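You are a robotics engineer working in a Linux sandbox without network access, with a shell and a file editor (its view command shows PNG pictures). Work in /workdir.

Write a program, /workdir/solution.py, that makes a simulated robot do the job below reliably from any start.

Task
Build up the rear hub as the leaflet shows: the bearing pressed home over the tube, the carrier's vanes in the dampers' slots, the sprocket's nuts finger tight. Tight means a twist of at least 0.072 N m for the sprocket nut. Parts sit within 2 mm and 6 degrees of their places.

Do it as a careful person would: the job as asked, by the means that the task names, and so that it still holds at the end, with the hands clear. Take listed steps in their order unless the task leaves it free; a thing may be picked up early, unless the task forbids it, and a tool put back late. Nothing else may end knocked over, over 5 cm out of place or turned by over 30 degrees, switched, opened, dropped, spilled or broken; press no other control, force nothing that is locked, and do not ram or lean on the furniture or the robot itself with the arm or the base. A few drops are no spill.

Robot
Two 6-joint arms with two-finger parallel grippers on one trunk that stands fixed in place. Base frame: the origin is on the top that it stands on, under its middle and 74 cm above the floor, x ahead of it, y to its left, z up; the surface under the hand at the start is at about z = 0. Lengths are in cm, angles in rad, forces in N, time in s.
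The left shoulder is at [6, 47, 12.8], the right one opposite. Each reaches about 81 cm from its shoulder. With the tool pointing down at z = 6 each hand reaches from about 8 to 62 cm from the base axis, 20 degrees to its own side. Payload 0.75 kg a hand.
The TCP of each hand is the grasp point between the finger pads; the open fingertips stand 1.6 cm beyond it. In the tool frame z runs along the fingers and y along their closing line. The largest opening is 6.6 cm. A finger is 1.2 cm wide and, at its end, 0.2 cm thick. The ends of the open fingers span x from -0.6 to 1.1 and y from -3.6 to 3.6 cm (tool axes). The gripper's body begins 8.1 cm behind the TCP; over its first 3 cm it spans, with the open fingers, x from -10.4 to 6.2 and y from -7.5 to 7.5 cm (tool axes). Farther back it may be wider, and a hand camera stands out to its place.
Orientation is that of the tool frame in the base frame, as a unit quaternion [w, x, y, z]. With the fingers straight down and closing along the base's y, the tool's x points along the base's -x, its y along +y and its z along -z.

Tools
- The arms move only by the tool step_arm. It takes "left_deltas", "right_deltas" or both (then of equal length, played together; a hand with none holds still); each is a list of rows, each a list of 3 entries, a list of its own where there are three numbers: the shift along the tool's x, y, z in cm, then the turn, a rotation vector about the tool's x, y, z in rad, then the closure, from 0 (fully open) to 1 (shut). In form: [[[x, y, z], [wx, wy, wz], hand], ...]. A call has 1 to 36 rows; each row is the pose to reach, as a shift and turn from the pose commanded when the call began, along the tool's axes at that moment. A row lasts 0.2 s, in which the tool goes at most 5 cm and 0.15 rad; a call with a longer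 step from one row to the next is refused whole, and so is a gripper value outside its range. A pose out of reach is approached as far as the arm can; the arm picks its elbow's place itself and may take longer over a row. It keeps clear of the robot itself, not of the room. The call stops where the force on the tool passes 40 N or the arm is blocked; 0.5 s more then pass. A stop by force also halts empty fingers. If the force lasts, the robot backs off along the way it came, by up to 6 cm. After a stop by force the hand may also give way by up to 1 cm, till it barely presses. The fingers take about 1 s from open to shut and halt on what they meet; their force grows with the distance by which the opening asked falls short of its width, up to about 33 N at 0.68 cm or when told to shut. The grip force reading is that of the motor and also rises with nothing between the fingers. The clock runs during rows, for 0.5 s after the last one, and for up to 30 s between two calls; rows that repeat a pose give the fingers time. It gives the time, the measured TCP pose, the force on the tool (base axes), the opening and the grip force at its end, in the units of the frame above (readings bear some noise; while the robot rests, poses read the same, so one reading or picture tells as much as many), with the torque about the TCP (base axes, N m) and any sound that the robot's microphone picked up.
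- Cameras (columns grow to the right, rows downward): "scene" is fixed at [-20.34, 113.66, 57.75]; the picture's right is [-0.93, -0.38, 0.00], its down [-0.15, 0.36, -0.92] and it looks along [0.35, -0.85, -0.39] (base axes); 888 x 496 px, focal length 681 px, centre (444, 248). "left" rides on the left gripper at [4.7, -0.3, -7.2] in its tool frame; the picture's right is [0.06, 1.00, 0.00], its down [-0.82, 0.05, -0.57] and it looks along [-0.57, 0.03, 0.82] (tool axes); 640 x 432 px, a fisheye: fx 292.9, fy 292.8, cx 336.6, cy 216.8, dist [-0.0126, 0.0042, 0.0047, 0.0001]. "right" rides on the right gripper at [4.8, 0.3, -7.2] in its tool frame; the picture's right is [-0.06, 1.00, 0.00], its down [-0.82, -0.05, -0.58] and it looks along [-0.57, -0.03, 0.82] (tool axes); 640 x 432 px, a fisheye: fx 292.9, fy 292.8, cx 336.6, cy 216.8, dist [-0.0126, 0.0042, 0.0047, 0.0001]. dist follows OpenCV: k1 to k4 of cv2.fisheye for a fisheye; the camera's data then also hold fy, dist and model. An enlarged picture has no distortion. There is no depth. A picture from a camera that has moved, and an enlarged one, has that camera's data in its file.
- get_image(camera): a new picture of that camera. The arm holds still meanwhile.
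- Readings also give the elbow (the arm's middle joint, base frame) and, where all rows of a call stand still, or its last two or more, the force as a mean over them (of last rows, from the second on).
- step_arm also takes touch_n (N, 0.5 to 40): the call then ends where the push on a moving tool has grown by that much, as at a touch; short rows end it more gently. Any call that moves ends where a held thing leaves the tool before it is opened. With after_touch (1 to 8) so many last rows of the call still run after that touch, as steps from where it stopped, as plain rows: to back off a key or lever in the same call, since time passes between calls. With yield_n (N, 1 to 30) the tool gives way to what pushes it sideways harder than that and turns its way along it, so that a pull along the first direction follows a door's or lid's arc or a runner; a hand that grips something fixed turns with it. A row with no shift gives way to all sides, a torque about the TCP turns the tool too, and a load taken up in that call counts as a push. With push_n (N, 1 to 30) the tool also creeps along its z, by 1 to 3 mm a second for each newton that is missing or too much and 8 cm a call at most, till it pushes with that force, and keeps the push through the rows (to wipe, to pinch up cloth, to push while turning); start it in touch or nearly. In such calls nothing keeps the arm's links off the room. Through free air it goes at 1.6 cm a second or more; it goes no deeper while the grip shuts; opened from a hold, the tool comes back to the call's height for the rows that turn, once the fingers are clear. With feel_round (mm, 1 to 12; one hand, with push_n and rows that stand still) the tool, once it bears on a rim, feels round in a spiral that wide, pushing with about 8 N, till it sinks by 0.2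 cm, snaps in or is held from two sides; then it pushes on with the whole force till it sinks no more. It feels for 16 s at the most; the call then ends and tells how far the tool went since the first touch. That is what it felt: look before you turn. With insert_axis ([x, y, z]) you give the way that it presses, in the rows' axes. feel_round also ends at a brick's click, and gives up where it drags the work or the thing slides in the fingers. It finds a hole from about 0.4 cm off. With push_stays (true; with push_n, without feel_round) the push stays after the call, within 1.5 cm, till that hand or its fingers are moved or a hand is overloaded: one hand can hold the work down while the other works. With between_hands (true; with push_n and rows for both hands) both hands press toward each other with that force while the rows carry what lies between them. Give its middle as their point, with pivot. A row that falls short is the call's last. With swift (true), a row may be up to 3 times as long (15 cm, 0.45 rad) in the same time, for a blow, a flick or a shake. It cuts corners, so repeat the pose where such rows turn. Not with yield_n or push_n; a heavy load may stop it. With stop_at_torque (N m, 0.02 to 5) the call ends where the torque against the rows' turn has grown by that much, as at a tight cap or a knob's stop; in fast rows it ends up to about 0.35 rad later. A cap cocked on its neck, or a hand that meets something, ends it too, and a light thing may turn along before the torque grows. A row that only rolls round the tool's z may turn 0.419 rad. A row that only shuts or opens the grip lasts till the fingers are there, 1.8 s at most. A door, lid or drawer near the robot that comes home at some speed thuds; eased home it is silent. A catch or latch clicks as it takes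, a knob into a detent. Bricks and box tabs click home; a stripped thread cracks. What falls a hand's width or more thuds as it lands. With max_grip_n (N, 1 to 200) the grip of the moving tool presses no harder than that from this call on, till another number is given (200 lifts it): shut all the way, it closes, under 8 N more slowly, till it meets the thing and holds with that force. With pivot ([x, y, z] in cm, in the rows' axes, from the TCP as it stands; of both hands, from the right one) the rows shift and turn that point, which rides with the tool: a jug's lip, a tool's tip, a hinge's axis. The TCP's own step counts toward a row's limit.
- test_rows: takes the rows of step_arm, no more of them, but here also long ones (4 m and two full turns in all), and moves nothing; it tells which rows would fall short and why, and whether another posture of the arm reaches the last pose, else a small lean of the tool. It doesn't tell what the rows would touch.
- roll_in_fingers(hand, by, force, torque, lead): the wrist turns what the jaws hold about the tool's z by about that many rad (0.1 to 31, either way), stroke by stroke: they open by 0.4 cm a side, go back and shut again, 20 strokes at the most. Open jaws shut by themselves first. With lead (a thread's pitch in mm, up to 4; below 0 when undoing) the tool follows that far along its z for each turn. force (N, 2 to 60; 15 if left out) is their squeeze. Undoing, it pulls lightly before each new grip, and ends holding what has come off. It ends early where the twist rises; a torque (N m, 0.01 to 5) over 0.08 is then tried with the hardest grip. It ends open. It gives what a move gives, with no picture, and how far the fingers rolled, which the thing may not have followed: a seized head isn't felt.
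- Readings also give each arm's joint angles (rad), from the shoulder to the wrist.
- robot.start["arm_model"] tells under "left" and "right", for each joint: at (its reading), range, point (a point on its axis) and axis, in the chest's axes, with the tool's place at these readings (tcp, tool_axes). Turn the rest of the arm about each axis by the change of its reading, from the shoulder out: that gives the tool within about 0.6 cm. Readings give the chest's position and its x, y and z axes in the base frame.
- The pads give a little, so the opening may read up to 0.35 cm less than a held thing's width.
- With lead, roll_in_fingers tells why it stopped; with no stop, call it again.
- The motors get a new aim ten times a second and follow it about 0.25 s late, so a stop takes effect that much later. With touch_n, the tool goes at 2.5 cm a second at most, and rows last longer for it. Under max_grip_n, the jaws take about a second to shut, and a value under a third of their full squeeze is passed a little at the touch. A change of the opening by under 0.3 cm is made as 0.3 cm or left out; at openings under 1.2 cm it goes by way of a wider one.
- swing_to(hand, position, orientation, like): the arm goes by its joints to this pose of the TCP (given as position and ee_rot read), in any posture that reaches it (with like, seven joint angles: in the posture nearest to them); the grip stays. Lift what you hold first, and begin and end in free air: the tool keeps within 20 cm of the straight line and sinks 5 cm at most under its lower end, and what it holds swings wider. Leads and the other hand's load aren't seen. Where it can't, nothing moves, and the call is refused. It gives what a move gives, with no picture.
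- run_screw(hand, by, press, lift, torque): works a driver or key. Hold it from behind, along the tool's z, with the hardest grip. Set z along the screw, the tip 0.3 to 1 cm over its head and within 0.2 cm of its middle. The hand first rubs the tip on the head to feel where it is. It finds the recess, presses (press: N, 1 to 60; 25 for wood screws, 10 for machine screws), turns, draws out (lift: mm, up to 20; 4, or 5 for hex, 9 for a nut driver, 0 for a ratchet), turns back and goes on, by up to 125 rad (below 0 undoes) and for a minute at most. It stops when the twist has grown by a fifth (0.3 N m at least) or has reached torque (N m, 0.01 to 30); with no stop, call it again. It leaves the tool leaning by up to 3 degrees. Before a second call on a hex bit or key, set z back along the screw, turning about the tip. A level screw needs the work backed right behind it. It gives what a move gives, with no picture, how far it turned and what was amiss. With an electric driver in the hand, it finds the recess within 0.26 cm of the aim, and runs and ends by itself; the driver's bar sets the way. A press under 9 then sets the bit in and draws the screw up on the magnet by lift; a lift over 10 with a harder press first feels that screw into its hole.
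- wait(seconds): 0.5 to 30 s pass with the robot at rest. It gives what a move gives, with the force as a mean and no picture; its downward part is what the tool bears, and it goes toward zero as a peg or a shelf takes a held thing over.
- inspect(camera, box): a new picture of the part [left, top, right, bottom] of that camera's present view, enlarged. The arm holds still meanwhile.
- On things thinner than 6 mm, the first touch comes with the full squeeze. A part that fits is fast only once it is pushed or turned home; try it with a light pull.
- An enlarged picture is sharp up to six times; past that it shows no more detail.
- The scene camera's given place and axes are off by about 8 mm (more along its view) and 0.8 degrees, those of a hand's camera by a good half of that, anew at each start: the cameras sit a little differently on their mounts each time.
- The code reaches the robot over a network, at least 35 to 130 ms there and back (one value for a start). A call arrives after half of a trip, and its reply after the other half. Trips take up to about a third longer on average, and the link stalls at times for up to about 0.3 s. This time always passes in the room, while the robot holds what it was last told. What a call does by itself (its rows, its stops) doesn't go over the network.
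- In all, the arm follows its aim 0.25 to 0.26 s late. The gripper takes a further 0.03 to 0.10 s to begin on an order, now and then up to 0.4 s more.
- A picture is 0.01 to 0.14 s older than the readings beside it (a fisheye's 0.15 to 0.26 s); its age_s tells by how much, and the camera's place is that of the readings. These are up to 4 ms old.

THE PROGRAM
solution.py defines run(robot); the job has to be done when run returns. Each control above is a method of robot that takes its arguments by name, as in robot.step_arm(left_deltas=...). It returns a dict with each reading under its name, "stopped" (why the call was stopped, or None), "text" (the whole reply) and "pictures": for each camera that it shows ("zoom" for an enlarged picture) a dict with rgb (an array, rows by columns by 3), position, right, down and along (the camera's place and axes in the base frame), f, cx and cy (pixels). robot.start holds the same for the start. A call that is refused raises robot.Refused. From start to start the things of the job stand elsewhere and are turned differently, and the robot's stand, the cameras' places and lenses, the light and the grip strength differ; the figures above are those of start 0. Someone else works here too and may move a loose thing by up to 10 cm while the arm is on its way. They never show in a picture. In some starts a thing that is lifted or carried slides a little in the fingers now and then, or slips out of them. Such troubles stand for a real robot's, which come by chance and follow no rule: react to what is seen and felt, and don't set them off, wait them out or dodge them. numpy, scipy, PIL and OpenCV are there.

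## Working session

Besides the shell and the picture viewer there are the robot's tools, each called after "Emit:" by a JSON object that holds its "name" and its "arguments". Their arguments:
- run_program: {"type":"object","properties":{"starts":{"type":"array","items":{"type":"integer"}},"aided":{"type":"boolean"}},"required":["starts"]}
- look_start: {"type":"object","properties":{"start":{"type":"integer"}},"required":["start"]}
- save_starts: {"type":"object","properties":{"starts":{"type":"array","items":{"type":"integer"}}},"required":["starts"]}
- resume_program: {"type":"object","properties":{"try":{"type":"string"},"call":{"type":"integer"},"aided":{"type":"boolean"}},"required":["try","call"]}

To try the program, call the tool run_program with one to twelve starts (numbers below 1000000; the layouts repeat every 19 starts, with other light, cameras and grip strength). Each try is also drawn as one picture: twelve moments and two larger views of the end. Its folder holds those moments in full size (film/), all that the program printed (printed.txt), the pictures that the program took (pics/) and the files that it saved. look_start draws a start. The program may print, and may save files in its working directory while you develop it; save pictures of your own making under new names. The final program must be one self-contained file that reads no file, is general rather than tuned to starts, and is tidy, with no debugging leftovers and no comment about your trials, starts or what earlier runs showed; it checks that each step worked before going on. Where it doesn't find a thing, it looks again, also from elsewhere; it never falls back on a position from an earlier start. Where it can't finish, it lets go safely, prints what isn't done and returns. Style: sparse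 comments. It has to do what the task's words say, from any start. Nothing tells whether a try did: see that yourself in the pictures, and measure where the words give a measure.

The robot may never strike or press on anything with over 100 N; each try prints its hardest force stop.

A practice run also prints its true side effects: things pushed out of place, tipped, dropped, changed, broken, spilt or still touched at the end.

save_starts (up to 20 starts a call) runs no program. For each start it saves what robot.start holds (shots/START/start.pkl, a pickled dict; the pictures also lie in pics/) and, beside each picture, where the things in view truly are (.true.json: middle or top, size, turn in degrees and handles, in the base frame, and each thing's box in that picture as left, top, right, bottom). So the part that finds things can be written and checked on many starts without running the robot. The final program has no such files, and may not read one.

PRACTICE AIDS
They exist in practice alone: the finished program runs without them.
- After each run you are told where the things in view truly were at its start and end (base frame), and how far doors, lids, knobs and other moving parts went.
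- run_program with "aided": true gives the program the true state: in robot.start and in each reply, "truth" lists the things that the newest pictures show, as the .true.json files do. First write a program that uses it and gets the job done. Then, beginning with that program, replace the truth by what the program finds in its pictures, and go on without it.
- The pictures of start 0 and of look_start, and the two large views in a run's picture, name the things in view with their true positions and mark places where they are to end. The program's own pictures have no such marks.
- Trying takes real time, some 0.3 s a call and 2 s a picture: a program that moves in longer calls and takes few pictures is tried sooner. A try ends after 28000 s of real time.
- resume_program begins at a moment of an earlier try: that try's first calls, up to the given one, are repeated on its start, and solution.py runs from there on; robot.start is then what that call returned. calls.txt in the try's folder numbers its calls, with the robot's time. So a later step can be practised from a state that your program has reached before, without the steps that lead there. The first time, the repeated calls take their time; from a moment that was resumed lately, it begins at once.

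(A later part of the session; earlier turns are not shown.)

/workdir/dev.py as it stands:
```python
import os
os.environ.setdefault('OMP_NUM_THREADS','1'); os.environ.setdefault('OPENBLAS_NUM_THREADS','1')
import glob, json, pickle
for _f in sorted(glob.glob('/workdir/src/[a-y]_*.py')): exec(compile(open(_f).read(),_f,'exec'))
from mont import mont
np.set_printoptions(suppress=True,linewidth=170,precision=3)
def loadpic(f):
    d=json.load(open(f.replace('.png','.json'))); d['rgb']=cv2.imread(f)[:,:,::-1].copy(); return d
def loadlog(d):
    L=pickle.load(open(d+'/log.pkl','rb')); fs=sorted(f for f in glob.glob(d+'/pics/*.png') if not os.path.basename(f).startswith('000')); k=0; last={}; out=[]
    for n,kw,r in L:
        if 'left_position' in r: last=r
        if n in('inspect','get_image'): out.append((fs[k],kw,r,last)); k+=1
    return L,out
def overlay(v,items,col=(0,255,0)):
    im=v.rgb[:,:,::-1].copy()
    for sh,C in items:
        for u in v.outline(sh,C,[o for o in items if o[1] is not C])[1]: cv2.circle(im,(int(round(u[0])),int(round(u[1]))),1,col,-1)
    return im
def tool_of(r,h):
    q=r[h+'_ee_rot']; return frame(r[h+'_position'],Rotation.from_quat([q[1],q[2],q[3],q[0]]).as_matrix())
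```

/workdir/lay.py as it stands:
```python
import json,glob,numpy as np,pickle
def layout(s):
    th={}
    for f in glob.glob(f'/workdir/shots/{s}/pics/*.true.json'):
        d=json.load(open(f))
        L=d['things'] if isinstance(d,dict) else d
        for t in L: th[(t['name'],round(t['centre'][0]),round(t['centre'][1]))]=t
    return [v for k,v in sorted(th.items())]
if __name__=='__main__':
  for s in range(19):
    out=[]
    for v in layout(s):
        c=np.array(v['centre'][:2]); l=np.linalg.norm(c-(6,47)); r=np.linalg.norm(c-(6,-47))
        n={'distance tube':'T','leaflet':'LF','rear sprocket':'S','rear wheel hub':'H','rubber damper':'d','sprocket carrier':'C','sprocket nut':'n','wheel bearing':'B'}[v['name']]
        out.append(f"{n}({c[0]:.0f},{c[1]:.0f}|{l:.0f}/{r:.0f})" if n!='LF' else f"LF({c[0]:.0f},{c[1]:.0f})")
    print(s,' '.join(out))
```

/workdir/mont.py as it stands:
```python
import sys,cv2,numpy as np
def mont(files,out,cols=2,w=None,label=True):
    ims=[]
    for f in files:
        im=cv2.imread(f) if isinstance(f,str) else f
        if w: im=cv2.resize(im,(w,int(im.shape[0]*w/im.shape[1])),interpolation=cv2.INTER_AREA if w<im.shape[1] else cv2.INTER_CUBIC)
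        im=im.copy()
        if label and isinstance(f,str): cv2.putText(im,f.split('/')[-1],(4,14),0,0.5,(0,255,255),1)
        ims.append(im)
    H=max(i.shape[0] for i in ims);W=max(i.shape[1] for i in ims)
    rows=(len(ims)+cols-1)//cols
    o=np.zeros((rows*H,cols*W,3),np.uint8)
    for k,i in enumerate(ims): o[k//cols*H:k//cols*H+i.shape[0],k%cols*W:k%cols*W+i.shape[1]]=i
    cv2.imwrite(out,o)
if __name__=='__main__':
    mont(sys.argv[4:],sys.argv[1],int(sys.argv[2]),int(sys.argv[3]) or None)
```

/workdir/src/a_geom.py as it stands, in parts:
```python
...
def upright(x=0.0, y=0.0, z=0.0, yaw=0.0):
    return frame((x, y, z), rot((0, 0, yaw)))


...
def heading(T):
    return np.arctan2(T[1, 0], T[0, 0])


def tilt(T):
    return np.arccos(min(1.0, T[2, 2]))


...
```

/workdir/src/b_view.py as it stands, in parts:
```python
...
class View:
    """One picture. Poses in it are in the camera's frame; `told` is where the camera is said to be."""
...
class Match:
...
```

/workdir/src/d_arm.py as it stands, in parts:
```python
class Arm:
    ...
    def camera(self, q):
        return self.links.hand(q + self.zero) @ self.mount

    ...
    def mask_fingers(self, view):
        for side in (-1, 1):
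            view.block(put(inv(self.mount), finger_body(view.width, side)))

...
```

View /workdir/tmp/m.jpg

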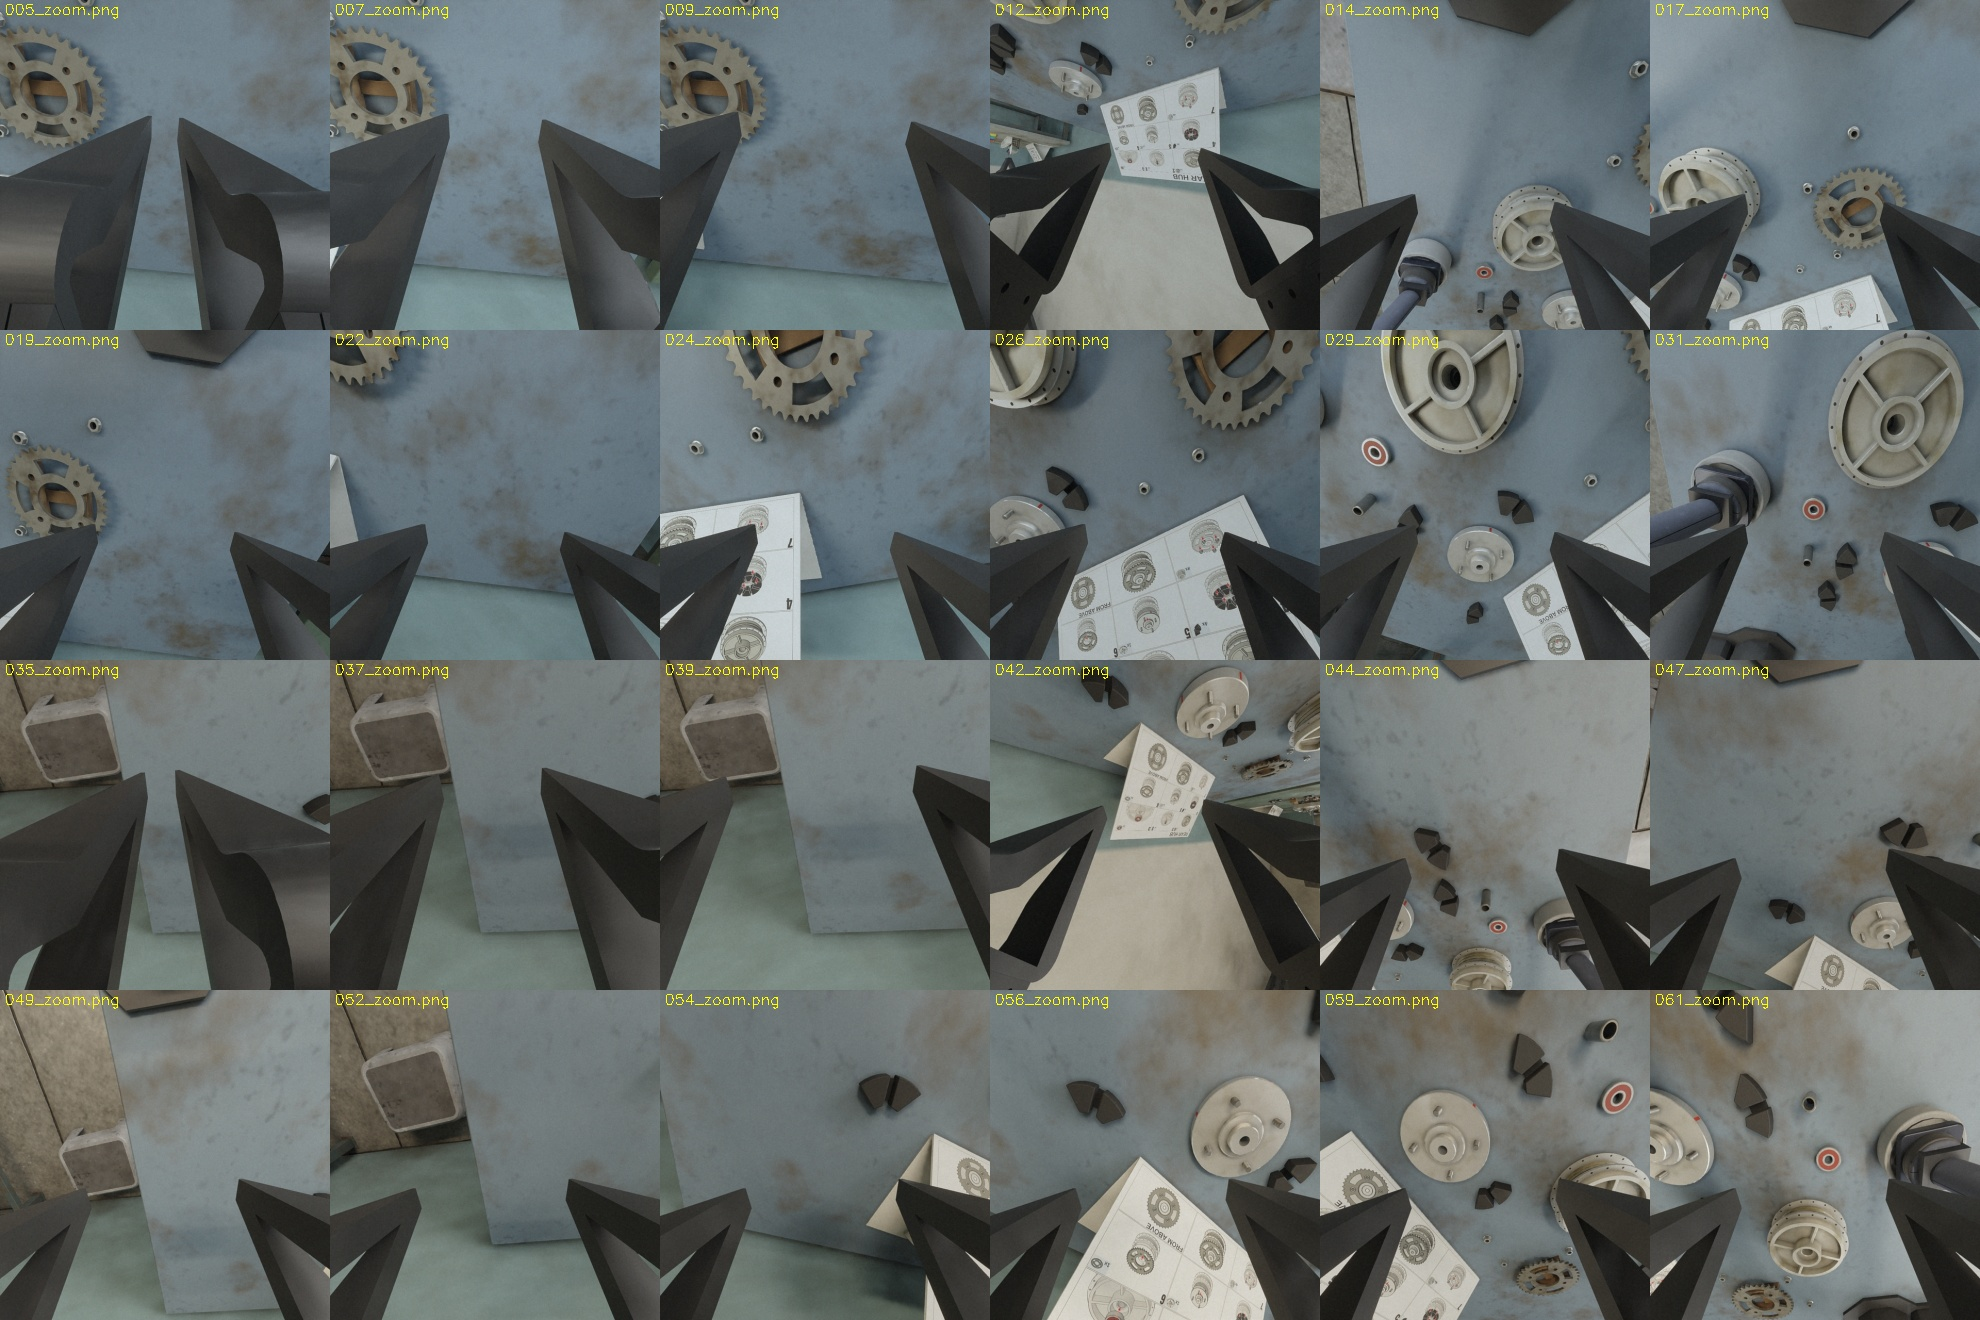

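Emit:
{"name": "run_program", "arguments": {"starts": [200,201,202,203,204,205,206,207,208], "aided": true}}

```text
start 200: the program ran to its end; ended at 74 s after 52 calls; force stops 0; side effects: none; picture: runs/025_start200/film.png
truly, at the start (base frame, cm): rear wheel hub middle [13.7, 13.1, 3.5], turned 103.0 degrees; distance tube middle [34.7, -44.5, 2.4], turned 24.0 degrees; rubber damper middle [20.7, -5.0, 1.2], turned 152.0 degrees; rubber damper middle [8.9, -8.2, 1.2], turned -148.0 degrees; rubber damper middle [50.5, -38.1, 1.2], turned -7.0 degrees; rubber damper middle [20.6, -25.7, 1.2], turned -124.0 degrees; sprocket carrier middle [39.3, -23.9, 2.3], turned 5.0 degrees; rear sprocket middle [39.5, 16.0, 2.5], turned -90.0 degrees; wheel bearing middle [36.8, -36.1, 0.6], turned 48.0 degrees; sprocket nut middle [29.1, 22.2, 0.5], turned 35.0 degrees; sprocket nut middle [45.3, 0.3, 0.5], turned 111.0 degrees; sprocket nut middle [32.7, 1.6, 0.5], turned -99.0 degrees; sprocket nut middle [22.9, 25.4, 0.5], turned 100.0 degrees; leaflet middle [65.4, -15.5, 13.3], turned -90.0 degrees
truly, at the end (base frame, cm): rear wheel hub middle [13.7, 13.1, 3.5], turned 103.0 degrees; distance tube middle [34.7, -44.5, 2.4], turned 24.0 degrees; rubber damper middle [20.7, -5.0, 1.2], turned 152.0 degrees; rubber damper middle [8.9, -8.2, 1.2], turned -148.0 degrees; rubber damper middle [50.5, -38.1, 1.2], turned -7.0 degrees; rubber damper middle [20.6, -25.7, 1.2], turned -124.0 degrees; sprocket carrier middle [39.3, -23.9, 2.3], turned 5.0 degrees; rear sprocket middle [39.5, 16.0, 2.5], turned -90.0 degrees; wheel bearing middle [36.8, -36.1, 0.6], turned 48.0 degrees; sprocket nut middle [29.1, 22.2, 0.5], turned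 35.0 degrees; sprocket nut middle [45.3, 0.3, 0.5], turned 111.0 degrees; sprocket nut middle [32.7, 1.6, 0.5], turned -99.0 degrees; sprocket nut middle [22.9, 25.4, 0.5], turned 100.0 degrees
True [0.95, 0.98, 0.94] [0.27 -0.38 -0.02 deg | -0.13 0.19 -0.45]
True [0.97, 0.96, 0.99] [0.54 -0.61 0.16 deg | 0.14 0.56 -0.05]

start 201: the program ran to its end; ended at 73 s after 52 calls; force stops 0; side effects: none; picture: runs/025_start201/film.png
truly, at the start (base frame, cm): rear wheel hub middle [30.0, -5.1, 3.5], turned -86.0 degrees; distance tube middle [38.5, -43.3, 2.4], turned 158.0 degrees; rubber damper middle [21.8, -19.2, 1.2], turned 24.0 degrees; rubber damper middle [21.5, -31.1, 1.2], turned -180.0 degrees; rubber damper middle [43.9, -7.6, 1.2], turned 159.0 degrees; rubber damper middle [22.5, -40.8, 1.2], turned -70.0 degrees; sprocket carrier middle [44.2, -23.7, 2.3], turned 36.0 degrees; rear sprocket middle [39.5, 16.0, 2.5], turned -90.0 degrees; wheel bearing middle [39.1, -37.7, 0.6], turned 180.0 degrees; sprocket nut middle [19.0, -0.6, 0.5], turned -120.0 degrees; sprocket nut middle [52.6, 5.4, 0.5], turned -4.0 degrees; sprocket nut middle [15.4, -0.5, 0.5], turned 110.0 degrees; sprocket nut middle [27.6, 31.5, 0.5], turned 124.0 degrees; leaflet middle [66.3, -1.7, 13.3], turned -89.0 degrees
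truly, at the end (base frame, cm): rear wheel hub middle [30.0, -5.1, 3.5], turned -86.0 degrees; distance tube middle [38.5, -43.3, 2.4], turned 158.0 degrees; rubber damper middle [21.8, -19.2, 1.2], turned 24.0 degrees; rubber damper middle [21.5, -31.1, 1.2], turned -180.0 degrees; rubber damper middle [43.9, -7.6, 1.2], turned 159.0 degrees; rubber damper middle [22.5, -40.8, 1.2], turned -70.0 degrees; sprocket carrier middle [44.2, -23.7, 2.3], turned 36.0 degrees; rear sprocket middle [39.5, 16.0, 2.5], turned -90.0 degrees; wheel bearing middle [39.1, -37.7, 0.6], turned 180.0 degrees; sprocket nut middle [19.0, -0.6, 0.5], turned -120.0 degrees; sprocket nut middle [52.6, 5.4, 0.5], turned -4.0 degrees; sprocket nut middle [15.4, -0.5, 0.5], turned 110.0 degrees; sprocket nut middle [27.6, 31.5, 0.5], turned 124.0 degrees
True [0.98, 0.96, 0.94] [0.34 0.03 -0.01 deg | 0.13 0.41 0.84]
True [0.94, 0.99, 0.99] [-0.30 -0.39 -0.53 deg | -0.18 0.01 0.26]

start 202: the program ran to its end; ended at 79 s after 52 calls; force stops 0; side effects: none; picture: runs/025_start202/film.png
truly, at the start (base frame, cm): rear wheel hub middle [32.9, 3.6, 3.5], turned 92.0 degrees; distance tube middle [31.1, -33.2, 2.4], turned -149.0 degrees; rubber damper middle [45.7, -34.7, 1.2], turned 89.0 degrees; rubber damper middle [19.6, -13.0, 1.2], turned -8.0 degrees; rubber damper middle [21.0, -29.3, 1.2], turned -55.0 degrees; rubber damper middle [40.5, -40.8, 1.2], turned 89.0 degrees; sprocket carrier middle [31.9, -15.6, 2.3], turned -78.0 degrees; rear sprocket middle [34.5, 21.0, 2.5], turned -90.0 degrees; wheel bearing middle [20.3, 0.4, 0.6], turned 46.0 degrees; sprocket nut middle [15.7, 22.7, 0.5], turned -117.0 degrees; sprocket nut middle [14.8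, 1.0, 0.5], turned 144.0 degrees; sprocket nut middle [34.6, 28.4, 0.5], turned 147.0 degrees; sprocket nut middle [21.9, 6.4, 0.5], turned -68.0 degrees; leaflet middle [57.5, -6.3, 13.3], turned -80.0 degrees
truly, at the end (base frame, cm): rear wheel hub middle [32.9, 3.6, 3.5], turned 92.0 degrees; distance tube middle [31.1, -33.2, 2.4], turned -149.0 degrees; rubber damper middle [45.7, -34.7, 1.2], turned 89.0 degrees; rubber damper middle [19.6, -13.0, 1.2], turned -8.0 degrees; rubber damper middle [21.0, -29.3, 1.2], turned -55.0 degrees; rubber damper middle [40.5, -40.8, 1.2], turned 89.0 degrees; sprocket carrier middle [31.9, -15.6, 2.3], turned -78.0 degrees; rear sprocket middle [34.5, 21.0, 2.5], turned -90.0 degrees; wheel bearing middle [20.3, 0.4, 0.6], turned 46.0 degrees; sprocket nut middle [15.7, 22.7, 0.5], turned -117.0 degrees; sprocket nut middle [14.8, 1.0, 0.5], turned 144.0 degrees; sprocket nut middle [34.6, 28.4, 0.5], turned 147.0 degrees; sprocket nut middle [21.9, 6.4, 0.5], turned -68.0 degrees
True [0.96, 0.99, 0.93] [0.14 0.38 -0.79 deg | 0.12 -0.13 -0.12]
True [0.97, 0.95, 0.99] [0.15 0.07 0.19 deg | -0.32 0.12 -0.05]

start 203: the program ran to its end; ended at 74 s after 52 calls; force stops 0; side effects: none; picture: runs/025_start203/film.png
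truly, at the start (base frame, cm): rear wheel hub middle [19.3, -0.2, 3.5], turned 176.0 degrees; distance tube middle [5.5, -7.6, 2.4], turned 60.0 degrees; rubber damper middle [47.4, -37.0, 1.2], turned -77.0 degrees; rubber damper middle [35.0, -36.6, 1.2], turned -162.0 degrees; rubber damper middle [41.1, -18.0, 1.2], turned 111.0 degrees; rubber damper middle [23.7, -30.5, 1.2], turned -132.0 degrees; sprocket carrier middle [44.3, -2.8, 2.3], turned -151.0 degrees; rear sprocket middle [39.5, 26.0, 2.5], turned -90.0 degrees; wheel bearing middle [21.9, -13.5, 0.6], turned -117.0 degrees; sprocket nut middle [23.4, 25.9, 0.5], turned 176.0 degrees; sprocket nut middle [42.7, 40.9, 0.5], turned 16.0 degrees; sprocket nut middle [27.1, 26.6, 0.5], turned 117.0 degrees; sprocket nut middle [26.1, 32.8, 0.5], turned 144.0 degrees; leaflet middle [67.2, 6.6, 13.3], turned -90.0 degrees
truly, at the end (base frame, cm): rear wheel hub middle [19.3, -0.2, 3.5], turned 176.0 degrees; distance tube middle [5.5, -7.6, 2.4], turned 60.0 degrees; rubber damper middle [47.4, -37.0, 1.2], turned -77.0 degrees; rubber damper middle [35.0, -36.6, 1.2], turned -162.0 degrees; rubber damper middle [41.1, -18.0, 1.2], turned 111.0 degrees; rubber damper middle [23.7, -30.5, 1.2], turned -132.0 degrees; sprocket carrier middle [44.3, -2.8, 2.3], turned -151.0 degrees; rear sprocket middle [39.5, 26.0, 2.5], turned -90.0 degrees; wheel bearing middle [21.9, -13.5, 0.6], turned -117.0 degrees; sprocket nut middle [23.4, 25.9, 0.5], turned 176.0 degrees; sprocket nut middle [42.7, 40.9, 0.5], turned 16.0 degrees; sprocket nut middle [27.1, 26.6, 0.5], turned 117.0 degrees; sprocket nut middle [26.1, 32.8, 0.5], turned 144.0 degrees
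True [0.97, 0.98, 0.99] [0.28 0.24 -0.29 deg | 0.12 -0.15 -0.22]
True [0.97, 0.93, 0.96] [-0.03 -0.01 -0.09 deg | -0.08 0.17 -0.97]

start 204: the program ran to its end; ended at 74 s after 52 calls; force stops 0; side effects: none; picture: runs/025_start204/film.png
truly, at the start (base frame, cm): rear wheel hub middle [25.8, -7.9, 3.5], turned 112.0 degrees; distance tube middle [16.9, -21.1, 2.4], turned 180.0 degrees; rubber damper middle [24.0, -38.6, 1.2], turned -100.0 degrees; rubber damper middle [36.2, -39.9, 1.2], turned -42.0 degrees; rubber damper middle [20.6, -47.1, 1.2], turned 106.0 degrees; rubber damper middle [37.6, -59.9, 1.2], turned -14.0 degrees; sprocket carrier middle [34.2, -25.8, 2.3], turned 178.0 degrees; rear sprocket middle [34.5, 11.0, 2.5], turned -90.0 degrees; sprocket nut middle [22.8, 16.6, 0.5], turned 21.0 degrees; sprocket nut middle [18.8, 25.5, 0.5], turned -95.0 degrees; sprocket nut middle [39.4, -13.5, 0.5], turned 166.0 degrees; sprocket nut middle [40.2, -3.0, 0.5], turned -93.0 degrees; leaflet middle [54.4, -6.5, 13.3], turned -90.0 degrees
truly, at the end (base frame, cm): rear wheel hub middle [25.8, -7.9, 3.5], turned 112.0 degrees; distance tube middle [16.9, -21.1, 2.4], turned 180.0 degrees; rubber damper middle [24.0, -38.6, 1.2], turned -100.0 degrees; rubber damper middle [36.2, -39.9, 1.2], turned -42.0 degrees; rubber damper middle [20.6, -47.1, 1.2], turned 106.0 degrees; rubber damper middle [37.6, -59.9, 1.2], turned -14.0 degrees; sprocket carrier middle [34.2, -25.8, 2.3], turned 178.0 degrees; rear sprocket middle [34.5, 11.0, 2.5], turned -90.0 degrees; wheel bearing middle [5.5, -26.6, 0.6], turned -72.0 degrees; sprocket nut middle [22.8, 16.6, 0.5], turned 21.0 degrees; sprocket nut middle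 [18.8, 25.5, 0.5], turned -95.0 degrees; sprocket nut middle [39.4, -13.5, 0.5], turned 166.0 degrees; sprocket nut middle [40.2, -3.0, 0.5], turned -93.0 degrees
True [0.97, 0.93, 0.97] [0.36 0.01 0.13 deg | 0.16 -0.14 -0.32]
True [0.95, 0.9, 0.97] [0.08 -0.23 -0.24 deg | -0.32 -0.06 0.21]

start 205: the program ran to its end; ended at 75 s after 52 calls; force stops 0; side effects: none; picture: runs/025_start205/film.png
truly, at the start (base frame, cm): rear wheel hub middle [34.0, 0.1, 3.5], turned 90.0 degrees; distance tube middle [26.3, 10.5, 2.4], turned -97.0 degrees; rubber damper middle [40.8, -31.4, 1.2], turned 115.0 degrees; rubber damper middle [17.8, -31.9, 1.2], turned 69.0 degrees; rubber damper middle [11.7, -13.9, 1.2], turned 96.0 degrees; rubber damper middle [38.1, -41.0, 1.2], turned -53.0 degrees; sprocket carrier middle [40.0, -18.4, 2.3], turned 83.0 degrees; rear sprocket middle [39.5, 21.0, 2.5], turned -90.0 degrees; wheel bearing middle [48.4, -5.9, 0.6], turned 140.0 degrees; sprocket nut middle [23.1, 27.7, 0.5], turned -107.0 degrees; sprocket nut middle [18.3, 9.3, 0.5], turned 147.0 degrees; sprocket nut middle [22.7, -0.6, 0.5], turned -95.0 degrees; sprocket nut middle [47.1, 1.9, 0.5], turned 151.0 degrees; leaflet middle [67.4, 5.9, 13.3], turned -91.0 degrees
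truly, at the end (base frame, cm): rear wheel hub middle [34.0, 0.1, 3.5], turned 90.0 degrees; distance tube middle [26.3, 10.5, 2.4], turned -97.0 degrees; rubber damper middle [40.8, -31.4, 1.2], turned 115.0 degrees; rubber damper middle [17.8, -31.9, 1.2], turned 69.0 degrees; rubber damper middle [11.7, -13.9, 1.2], turned 96.0 degrees; rubber damper middle [38.1, -41.0, 1.2], turned -53.0 degrees; sprocket carrier middle [40.0, -18.4, 2.3], turned 83.0 degrees; rear sprocket middle [39.5, 21.0, 2.5], turned -90.0 degrees; wheel bearing middle [48.4, -5.9, 0.6], turned 140.0 degrees; sprocket nut middle [23.1, 27.7, 0.5], turned -107.0 degrees; sprocket nut middle [18.3, 9.3, 0.5], turned 147.0 degrees; sprocket nut middle [22.7, -0.6, 0.5], turned -95.0 degrees; sprocket nut middle [47.1, 1.9, 0.5], turned 151.0 degrees
True [0.98, 1.0, 0.93] [0.01 0.66 0.06 deg | 0.09 0.33 0.67]
True [0.89, 0.96, 0.98] [-0.25 -0.44 0.16 deg | 0.17 -0.05 0.41]

start 206: the program ran to its end; ended at 74 s after 52 calls; force stops 0; side effects: none; picture: runs/025_start206/film.png
truly, at the start (base frame, cm): rear wheel hub middle [31.7, 10.5, 3.5], turned -91.0 degrees; distance tube middle [46.1, 17.4, 2.4], turned -43.0 degrees; rubber damper middle [31.4, -38.8, 1.2], turned -91.0 degrees; rubber damper middle [29.3, -13.2, 1.2], turned -50.0 degrees; rubber damper middle [35.7, -27.5, 1.2], turned -150.0 degrees; rubber damper middle [59.6, -26.0, 1.2], turned -37.0 degrees; sprocket carrier middle [43.0, -8.3, 2.3], turned -88.0 degrees; rear sprocket middle [39.5, 31.0, 2.5], turned -90.0 degrees; wheel bearing middle [14.7, -8.4, 0.6], turned 29.0 degrees; sprocket nut middle [20.7, 12.4, 0.5], turned -149.0 degrees; sprocket nut middle [21.0, 31.5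, 0.5], turned 105.0 degrees; sprocket nut middle [44.9, 46.3, 0.5], turned -72.0 degrees; sprocket nut middle [9.1, 29.2, 0.5], turned -98.0 degrees; leaflet middle [64.6, 9.3, 13.3], turned -94.0 degrees
truly, at the end (base frame, cm): rear wheel hub middle [31.7, 10.5, 3.5], turned -91.0 degrees; distance tube middle [46.1, 17.4, 2.4], turned -43.0 degrees; rubber damper middle [31.4, -38.8, 1.2], turned -91.0 degrees; rubber damper middle [29.3, -13.2, 1.2], turned -50.0 degrees; rubber damper middle [35.7, -27.5, 1.2], turned -150.0 degrees; rubber damper middle [59.6, -26.0, 1.2], turned -37.0 degrees; sprocket carrier middle [43.0, -8.3, 2.3], turned -88.0 degrees; rear sprocket middle [39.5, 31.0, 2.5], turned -90.0 degrees; wheel bearing middle [14.7, -8.4, 0.6], turned 29.0 degrees; sprocket nut middle [20.7, 12.4, 0.5], turned -149.0 degrees; sprocket nut middle [21.0, 31.5, 0.5], turned 105.0 degrees; sprocket nut middle [44.9, 46.3, 0.5], turned -72.0 degrees; sprocket nut middle [9.1, 29.2, 0.5], turned -98.0 degrees
True [0.96, 0.99, 0.93] [-0.11 0.25 0.45 deg | 0.01 -0.16 0.13]
True [0.96, 0.93, 0.86] [-0.16 -0.21 0.18 deg | 0.34 -0.49 0.25]

start 207: the program ran to its end; ended at 75 s after 52 calls; force stops 0; side effects: none; picture: runs/025_start207/film.png
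truly, at the start (base frame, cm): rear wheel hub middle [27.1, 7.1, 3.5], turned -6.0 degrees; distance tube middle [17.5, 18.7, 2.4], turned -109.0 degrees; rubber damper middle [52.3, -38.6, 1.2], turned 159.0 degrees; rubber damper middle [25.2, -34.0, 1.2], turned -123.0 degrees; rubber damper middle [35.9, -32.9, 1.2], turned 10.0 degrees; rubber damper middle [21.9, -23.5, 1.2], turned 176.0 degrees; sprocket carrier middle [40.9, -18.3, 2.3], turned -95.0 degrees; rear sprocket middle [39.5, 26.0, 2.5], turned -90.0 degrees; wheel bearing middle [22.8, -8.9, 0.6], turned -60.0 degrees; sprocket nut middle [21.4, 37.6, 0.5], turned 116.0 degrees; sprocket nut middle [14.9, 7.0, 0.5], turned 78.0 degrees; sprocket nut middle [52.7, 23.5, 0.5], turned 93.0 degrees; sprocket nut middle [25.8, 23.1, 0.5], turned 143.0 degrees; leaflet middle [61.7, -1.6, 13.3], turned -87.0 degrees
truly, at the end (base frame, cm): rear wheel hub middle [27.1, 7.1, 3.5], turned -6.0 degrees; distance tube middle [17.5, 18.7, 2.4], turned -109.0 degrees; rubber damper middle [52.3, -38.6, 1.2], turned 159.0 degrees; rubber damper middle [25.2, -34.0, 1.2], turned -123.0 degrees; rubber damper middle [35.9, -32.9, 1.2], turned 10.0 degrees; rubber damper middle [21.9, -23.5, 1.2], turned 176.0 degrees; sprocket carrier middle [40.9, -18.3, 2.3], turned -95.0 degrees; rear sprocket middle [39.5, 26.0, 2.5], turned -90.0 degrees; wheel bearing middle [22.8, -8.9, 0.6], turned -60.0 degrees; sprocket nut middle [21.4, 37.6, 0.5], turned 116.0 degrees; sprocket nut middle [14.9, 7.0, 0.5], turned 78.0 degrees; sprocket nut middle [52.7, 23.5, 0.5], turned 93.0 degrees; sprocket nut middle [25.8, 23.1, 0.5], turned 143.0 degrees
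True [0.97, 0.96, 0.98] [0.02 0.17 -0.17 deg | 0.53 -0.02 0.28]
True [0.96, 0.98, 0.98] [-0.05 -0.48 0.33 deg | -0.09 -0.08 0.30]

start 208: the program ran to its end; ended at 77 s after 52 calls; force stops 0; side effects: none; picture: runs/025_start208/film.png
truly, at the start (base frame, cm): rear wheel hub middle [40.1, -2.6, 3.5], turned -9.0 degrees; distance tube middle [33.2, -47.1, 2.4], turned -108.0 degrees; rubber damper middle [14.5, -12.7, 1.2], turned 136.0 degrees; rubber damper middle [24.7, -25.1, 1.2], turned -34.0 degrees; rubber damper middle [41.4, -37.0, 1.2], turned 85.0 degrees; rubber damper middle [24.8, -36.9, 1.2], turned 158.0 degrees; sprocket carrier middle [41.9, -20.2, 2.3], turned -6.0 degrees; rear sprocket middle [39.5, 16.0, 2.5], turned -90.0 degrees; wheel bearing middle [42.6, -53.1, 0.6], turned 18.0 degrees; sprocket nut middle [22.5, -3.5, 0.5], turned -87.0 degrees; sprocket nut middle [23.6, 4.1, 0.5], turned -121.0 degrees; sprocket nut middle [9.1, 10.2, 0.5], turned 53.0 degrees; sprocket nut middle [26.9, -2.7, 0.5], turned 166.0 degrees; leaflet middle [65.8, -7.4, 13.3], turned -86.0 degrees
truly, at the end (base frame, cm): rear wheel hub middle [40.1, -2.6, 3.5], turned -9.0 degrees; distance tube middle [33.2, -47.1, 2.4], turned -108.0 degrees; rubber damper middle [14.5, -12.7, 1.2], turned 136.0 degrees; rubber damper middle [24.7, -25.1, 1.2], turned -34.0 degrees; rubber damper middle [41.4, -37.0, 1.2], turned 85.0 degrees; rubber damper middle [24.8, -36.9, 1.2], turned 158.0 degrees; sprocket carrier middle [41.9, -20.2, 2.3], turned -6.0 degrees; rear sprocket middle [39.5, 16.0, 2.5], turned -90.0 degrees; wheel bearing middle [42.6, -53.1, 0.6], turned 18.0 degrees; sprocket nut middle [22.5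, -3.5, 0.5], turned -87.0 degrees; sprocket nut middle [23.6, 4.1, 0.5], turned -121.0 degrees; sprocket nut middle [9.1, 10.2, 0.5], turned 53.0 degrees; sprocket nut middle [26.9, -2.7, 0.5], turned 166.0 degrees
True [0.96, 0.98, 0.97] [-0.40 0.38 -0.27 deg | 0.08 -0.22 0.20]
True [0.94, 0.98, 1.0] [-0.28 -0.03 -0.21 deg | -0.56 -0.18 0.16]
```

```bash
cd /workdir && cat > sv.py <<'EOF'
from dev import *
from lay import layout
import time
NAME = {'tube': 'distance tube', 'bearing': 'wheel bearing', 'damper': 'rubber damper', 'carrier': 'sprocket carrier', 'sprocket': 'rear sprocket', 'nut': 'sprocket nut', 'hub': 'rear wheel hub', 'leaflet': 'leaflet'}
def true_pose(t): return upright(t['centre'][0], t['centre'][1], t['foot_top_z'][0], np.radians(t['yaw']))
def fmt(T): return '(%.2f %.2f %.2f | %.1f tilt %.1f)' % (*T[:3, 3], np.degrees(heading(T)), np.degrees(tilt(T)))
def fd(d): return '[%.2f %.2f %.2f deg | %.2f %.2f %.2f]' % (*np.degrees(d[:3]), *d[3:])
def truths(s, shape):
    out = []
    for t in layout(s % 19):
        if t['name'] == NAME[shape.name]: out.append(true_pose(t))
    return out
class Fake: pass
def load(s, cls=None):
    d = glob.glob('/workdir/runs/02[45]_start%d' % s)[0]
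    L = pickle.load(open(d + '/log.pkl', 'rb')); V, M = pickle.load(open(d + '/views.pkl', 'rb'))
    r = Fake(); r.start = dict(L[0][2]); r.start['pictures'] = {c: dict(p, rgb=np.zeros((432, 640, 3), np.uint8)) for c, p in r.start['pictures'].items()}
    b = (cls or Bench)(r); fs = sorted(glob.glob(d + '/pics/*zoom.png')); fs = fs[3:12] + fs[15:24]; views = []
    for a, (mount, ms) in zip(b.arms, M): a.mount = mount; a.finger_matches = [Match(*m) for m in ms]
    for f, (side, q, w) in zip(fs, V):
        v = View(loadpic(f)); v.arm = b.arms[side == 'right']; v.q, v.width = q, w; v.pose = v.arm.camera(q); v.arm.mask_fingers(v); v.file = f; views.append(v)
    return b, views
EOF
python3 mont.py tmp/m.jpg 7 280 $(for s in $(seq 190 208); do ls runs/02[45]_start$s/pics/*zoom.png | sed -n '19p'; done; for s in 190 197 204 206 208 199 200 193 192; do ls runs/02[45]_start$s/pics/*zoom.png | sed -n '20p'; done)
```

```text
(no output)
```

View /workdir/tmp/m.jpg

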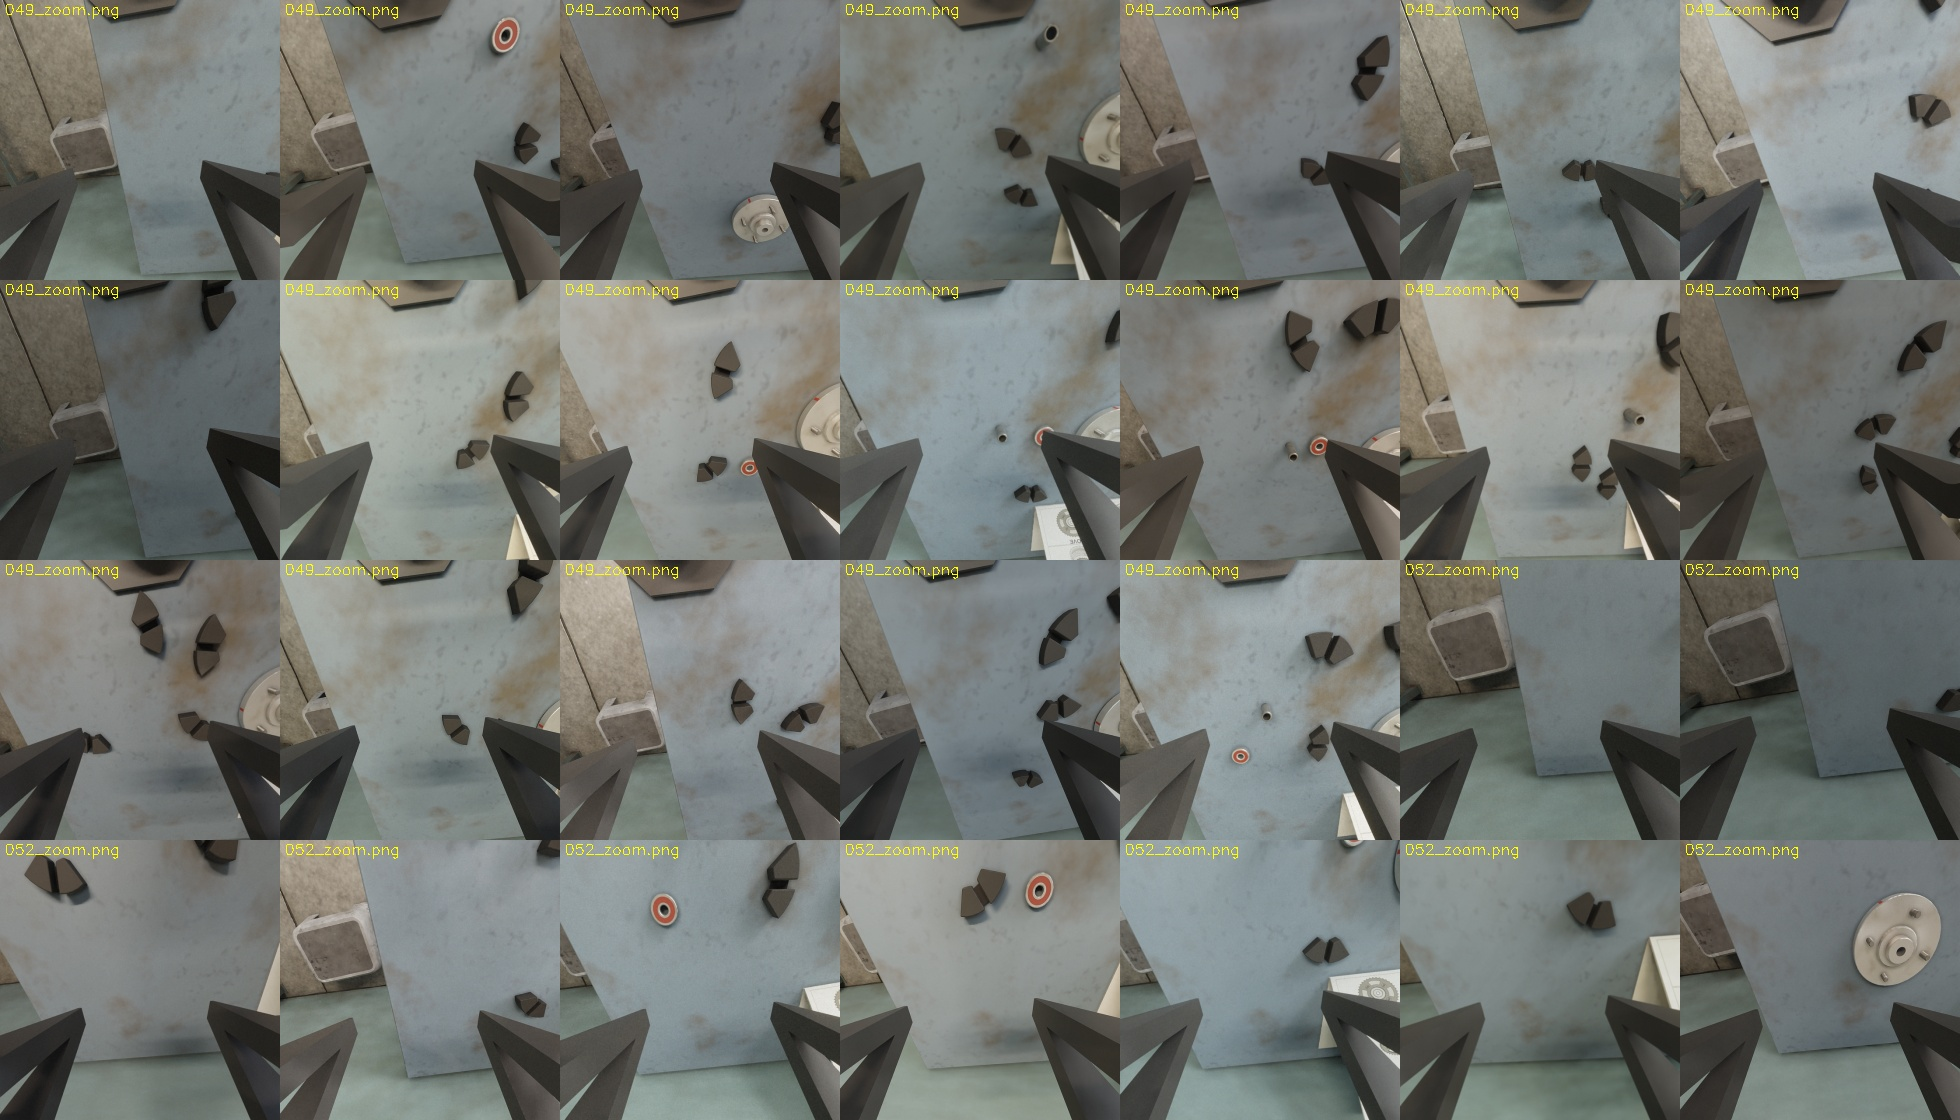

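```bash
cd /workdir && cat > s1.py <<'EOF'
from sv import *
import sys
def marks(view, z):
    g = np.sqrt((cv2.Sobel(view.tone, -1, 1, 0) ** 2 + cv2.Sobel(view.tone, -1, 0, 1) ** 2).sum(2)) / 4
    return g
ims=[]
for s in (197, 198, 204):
    b, views = load(s)
    for k in (2,7,13,15):
        v = views[k]; g = marks(v, 0); im = v.rgb[:, :, ::-1].copy(); im[v.free == 0] //= 3
        im[(g > 9) & (v.free > 0)] = (0, 255, 255); im[(g > 16) & (v.free > 0)] = (0, 0, 255); ims.append(cv2.resize(im, (480, 480), interpolation=cv2.INTER_AREA))
cv2.imwrite('tmp/m.jpg', np.vstack([np.hstack(ims[i:i+4]) for i in range(0, 12, 4)]))
EOF
python3 s1.py
```

```text
(no output)
```

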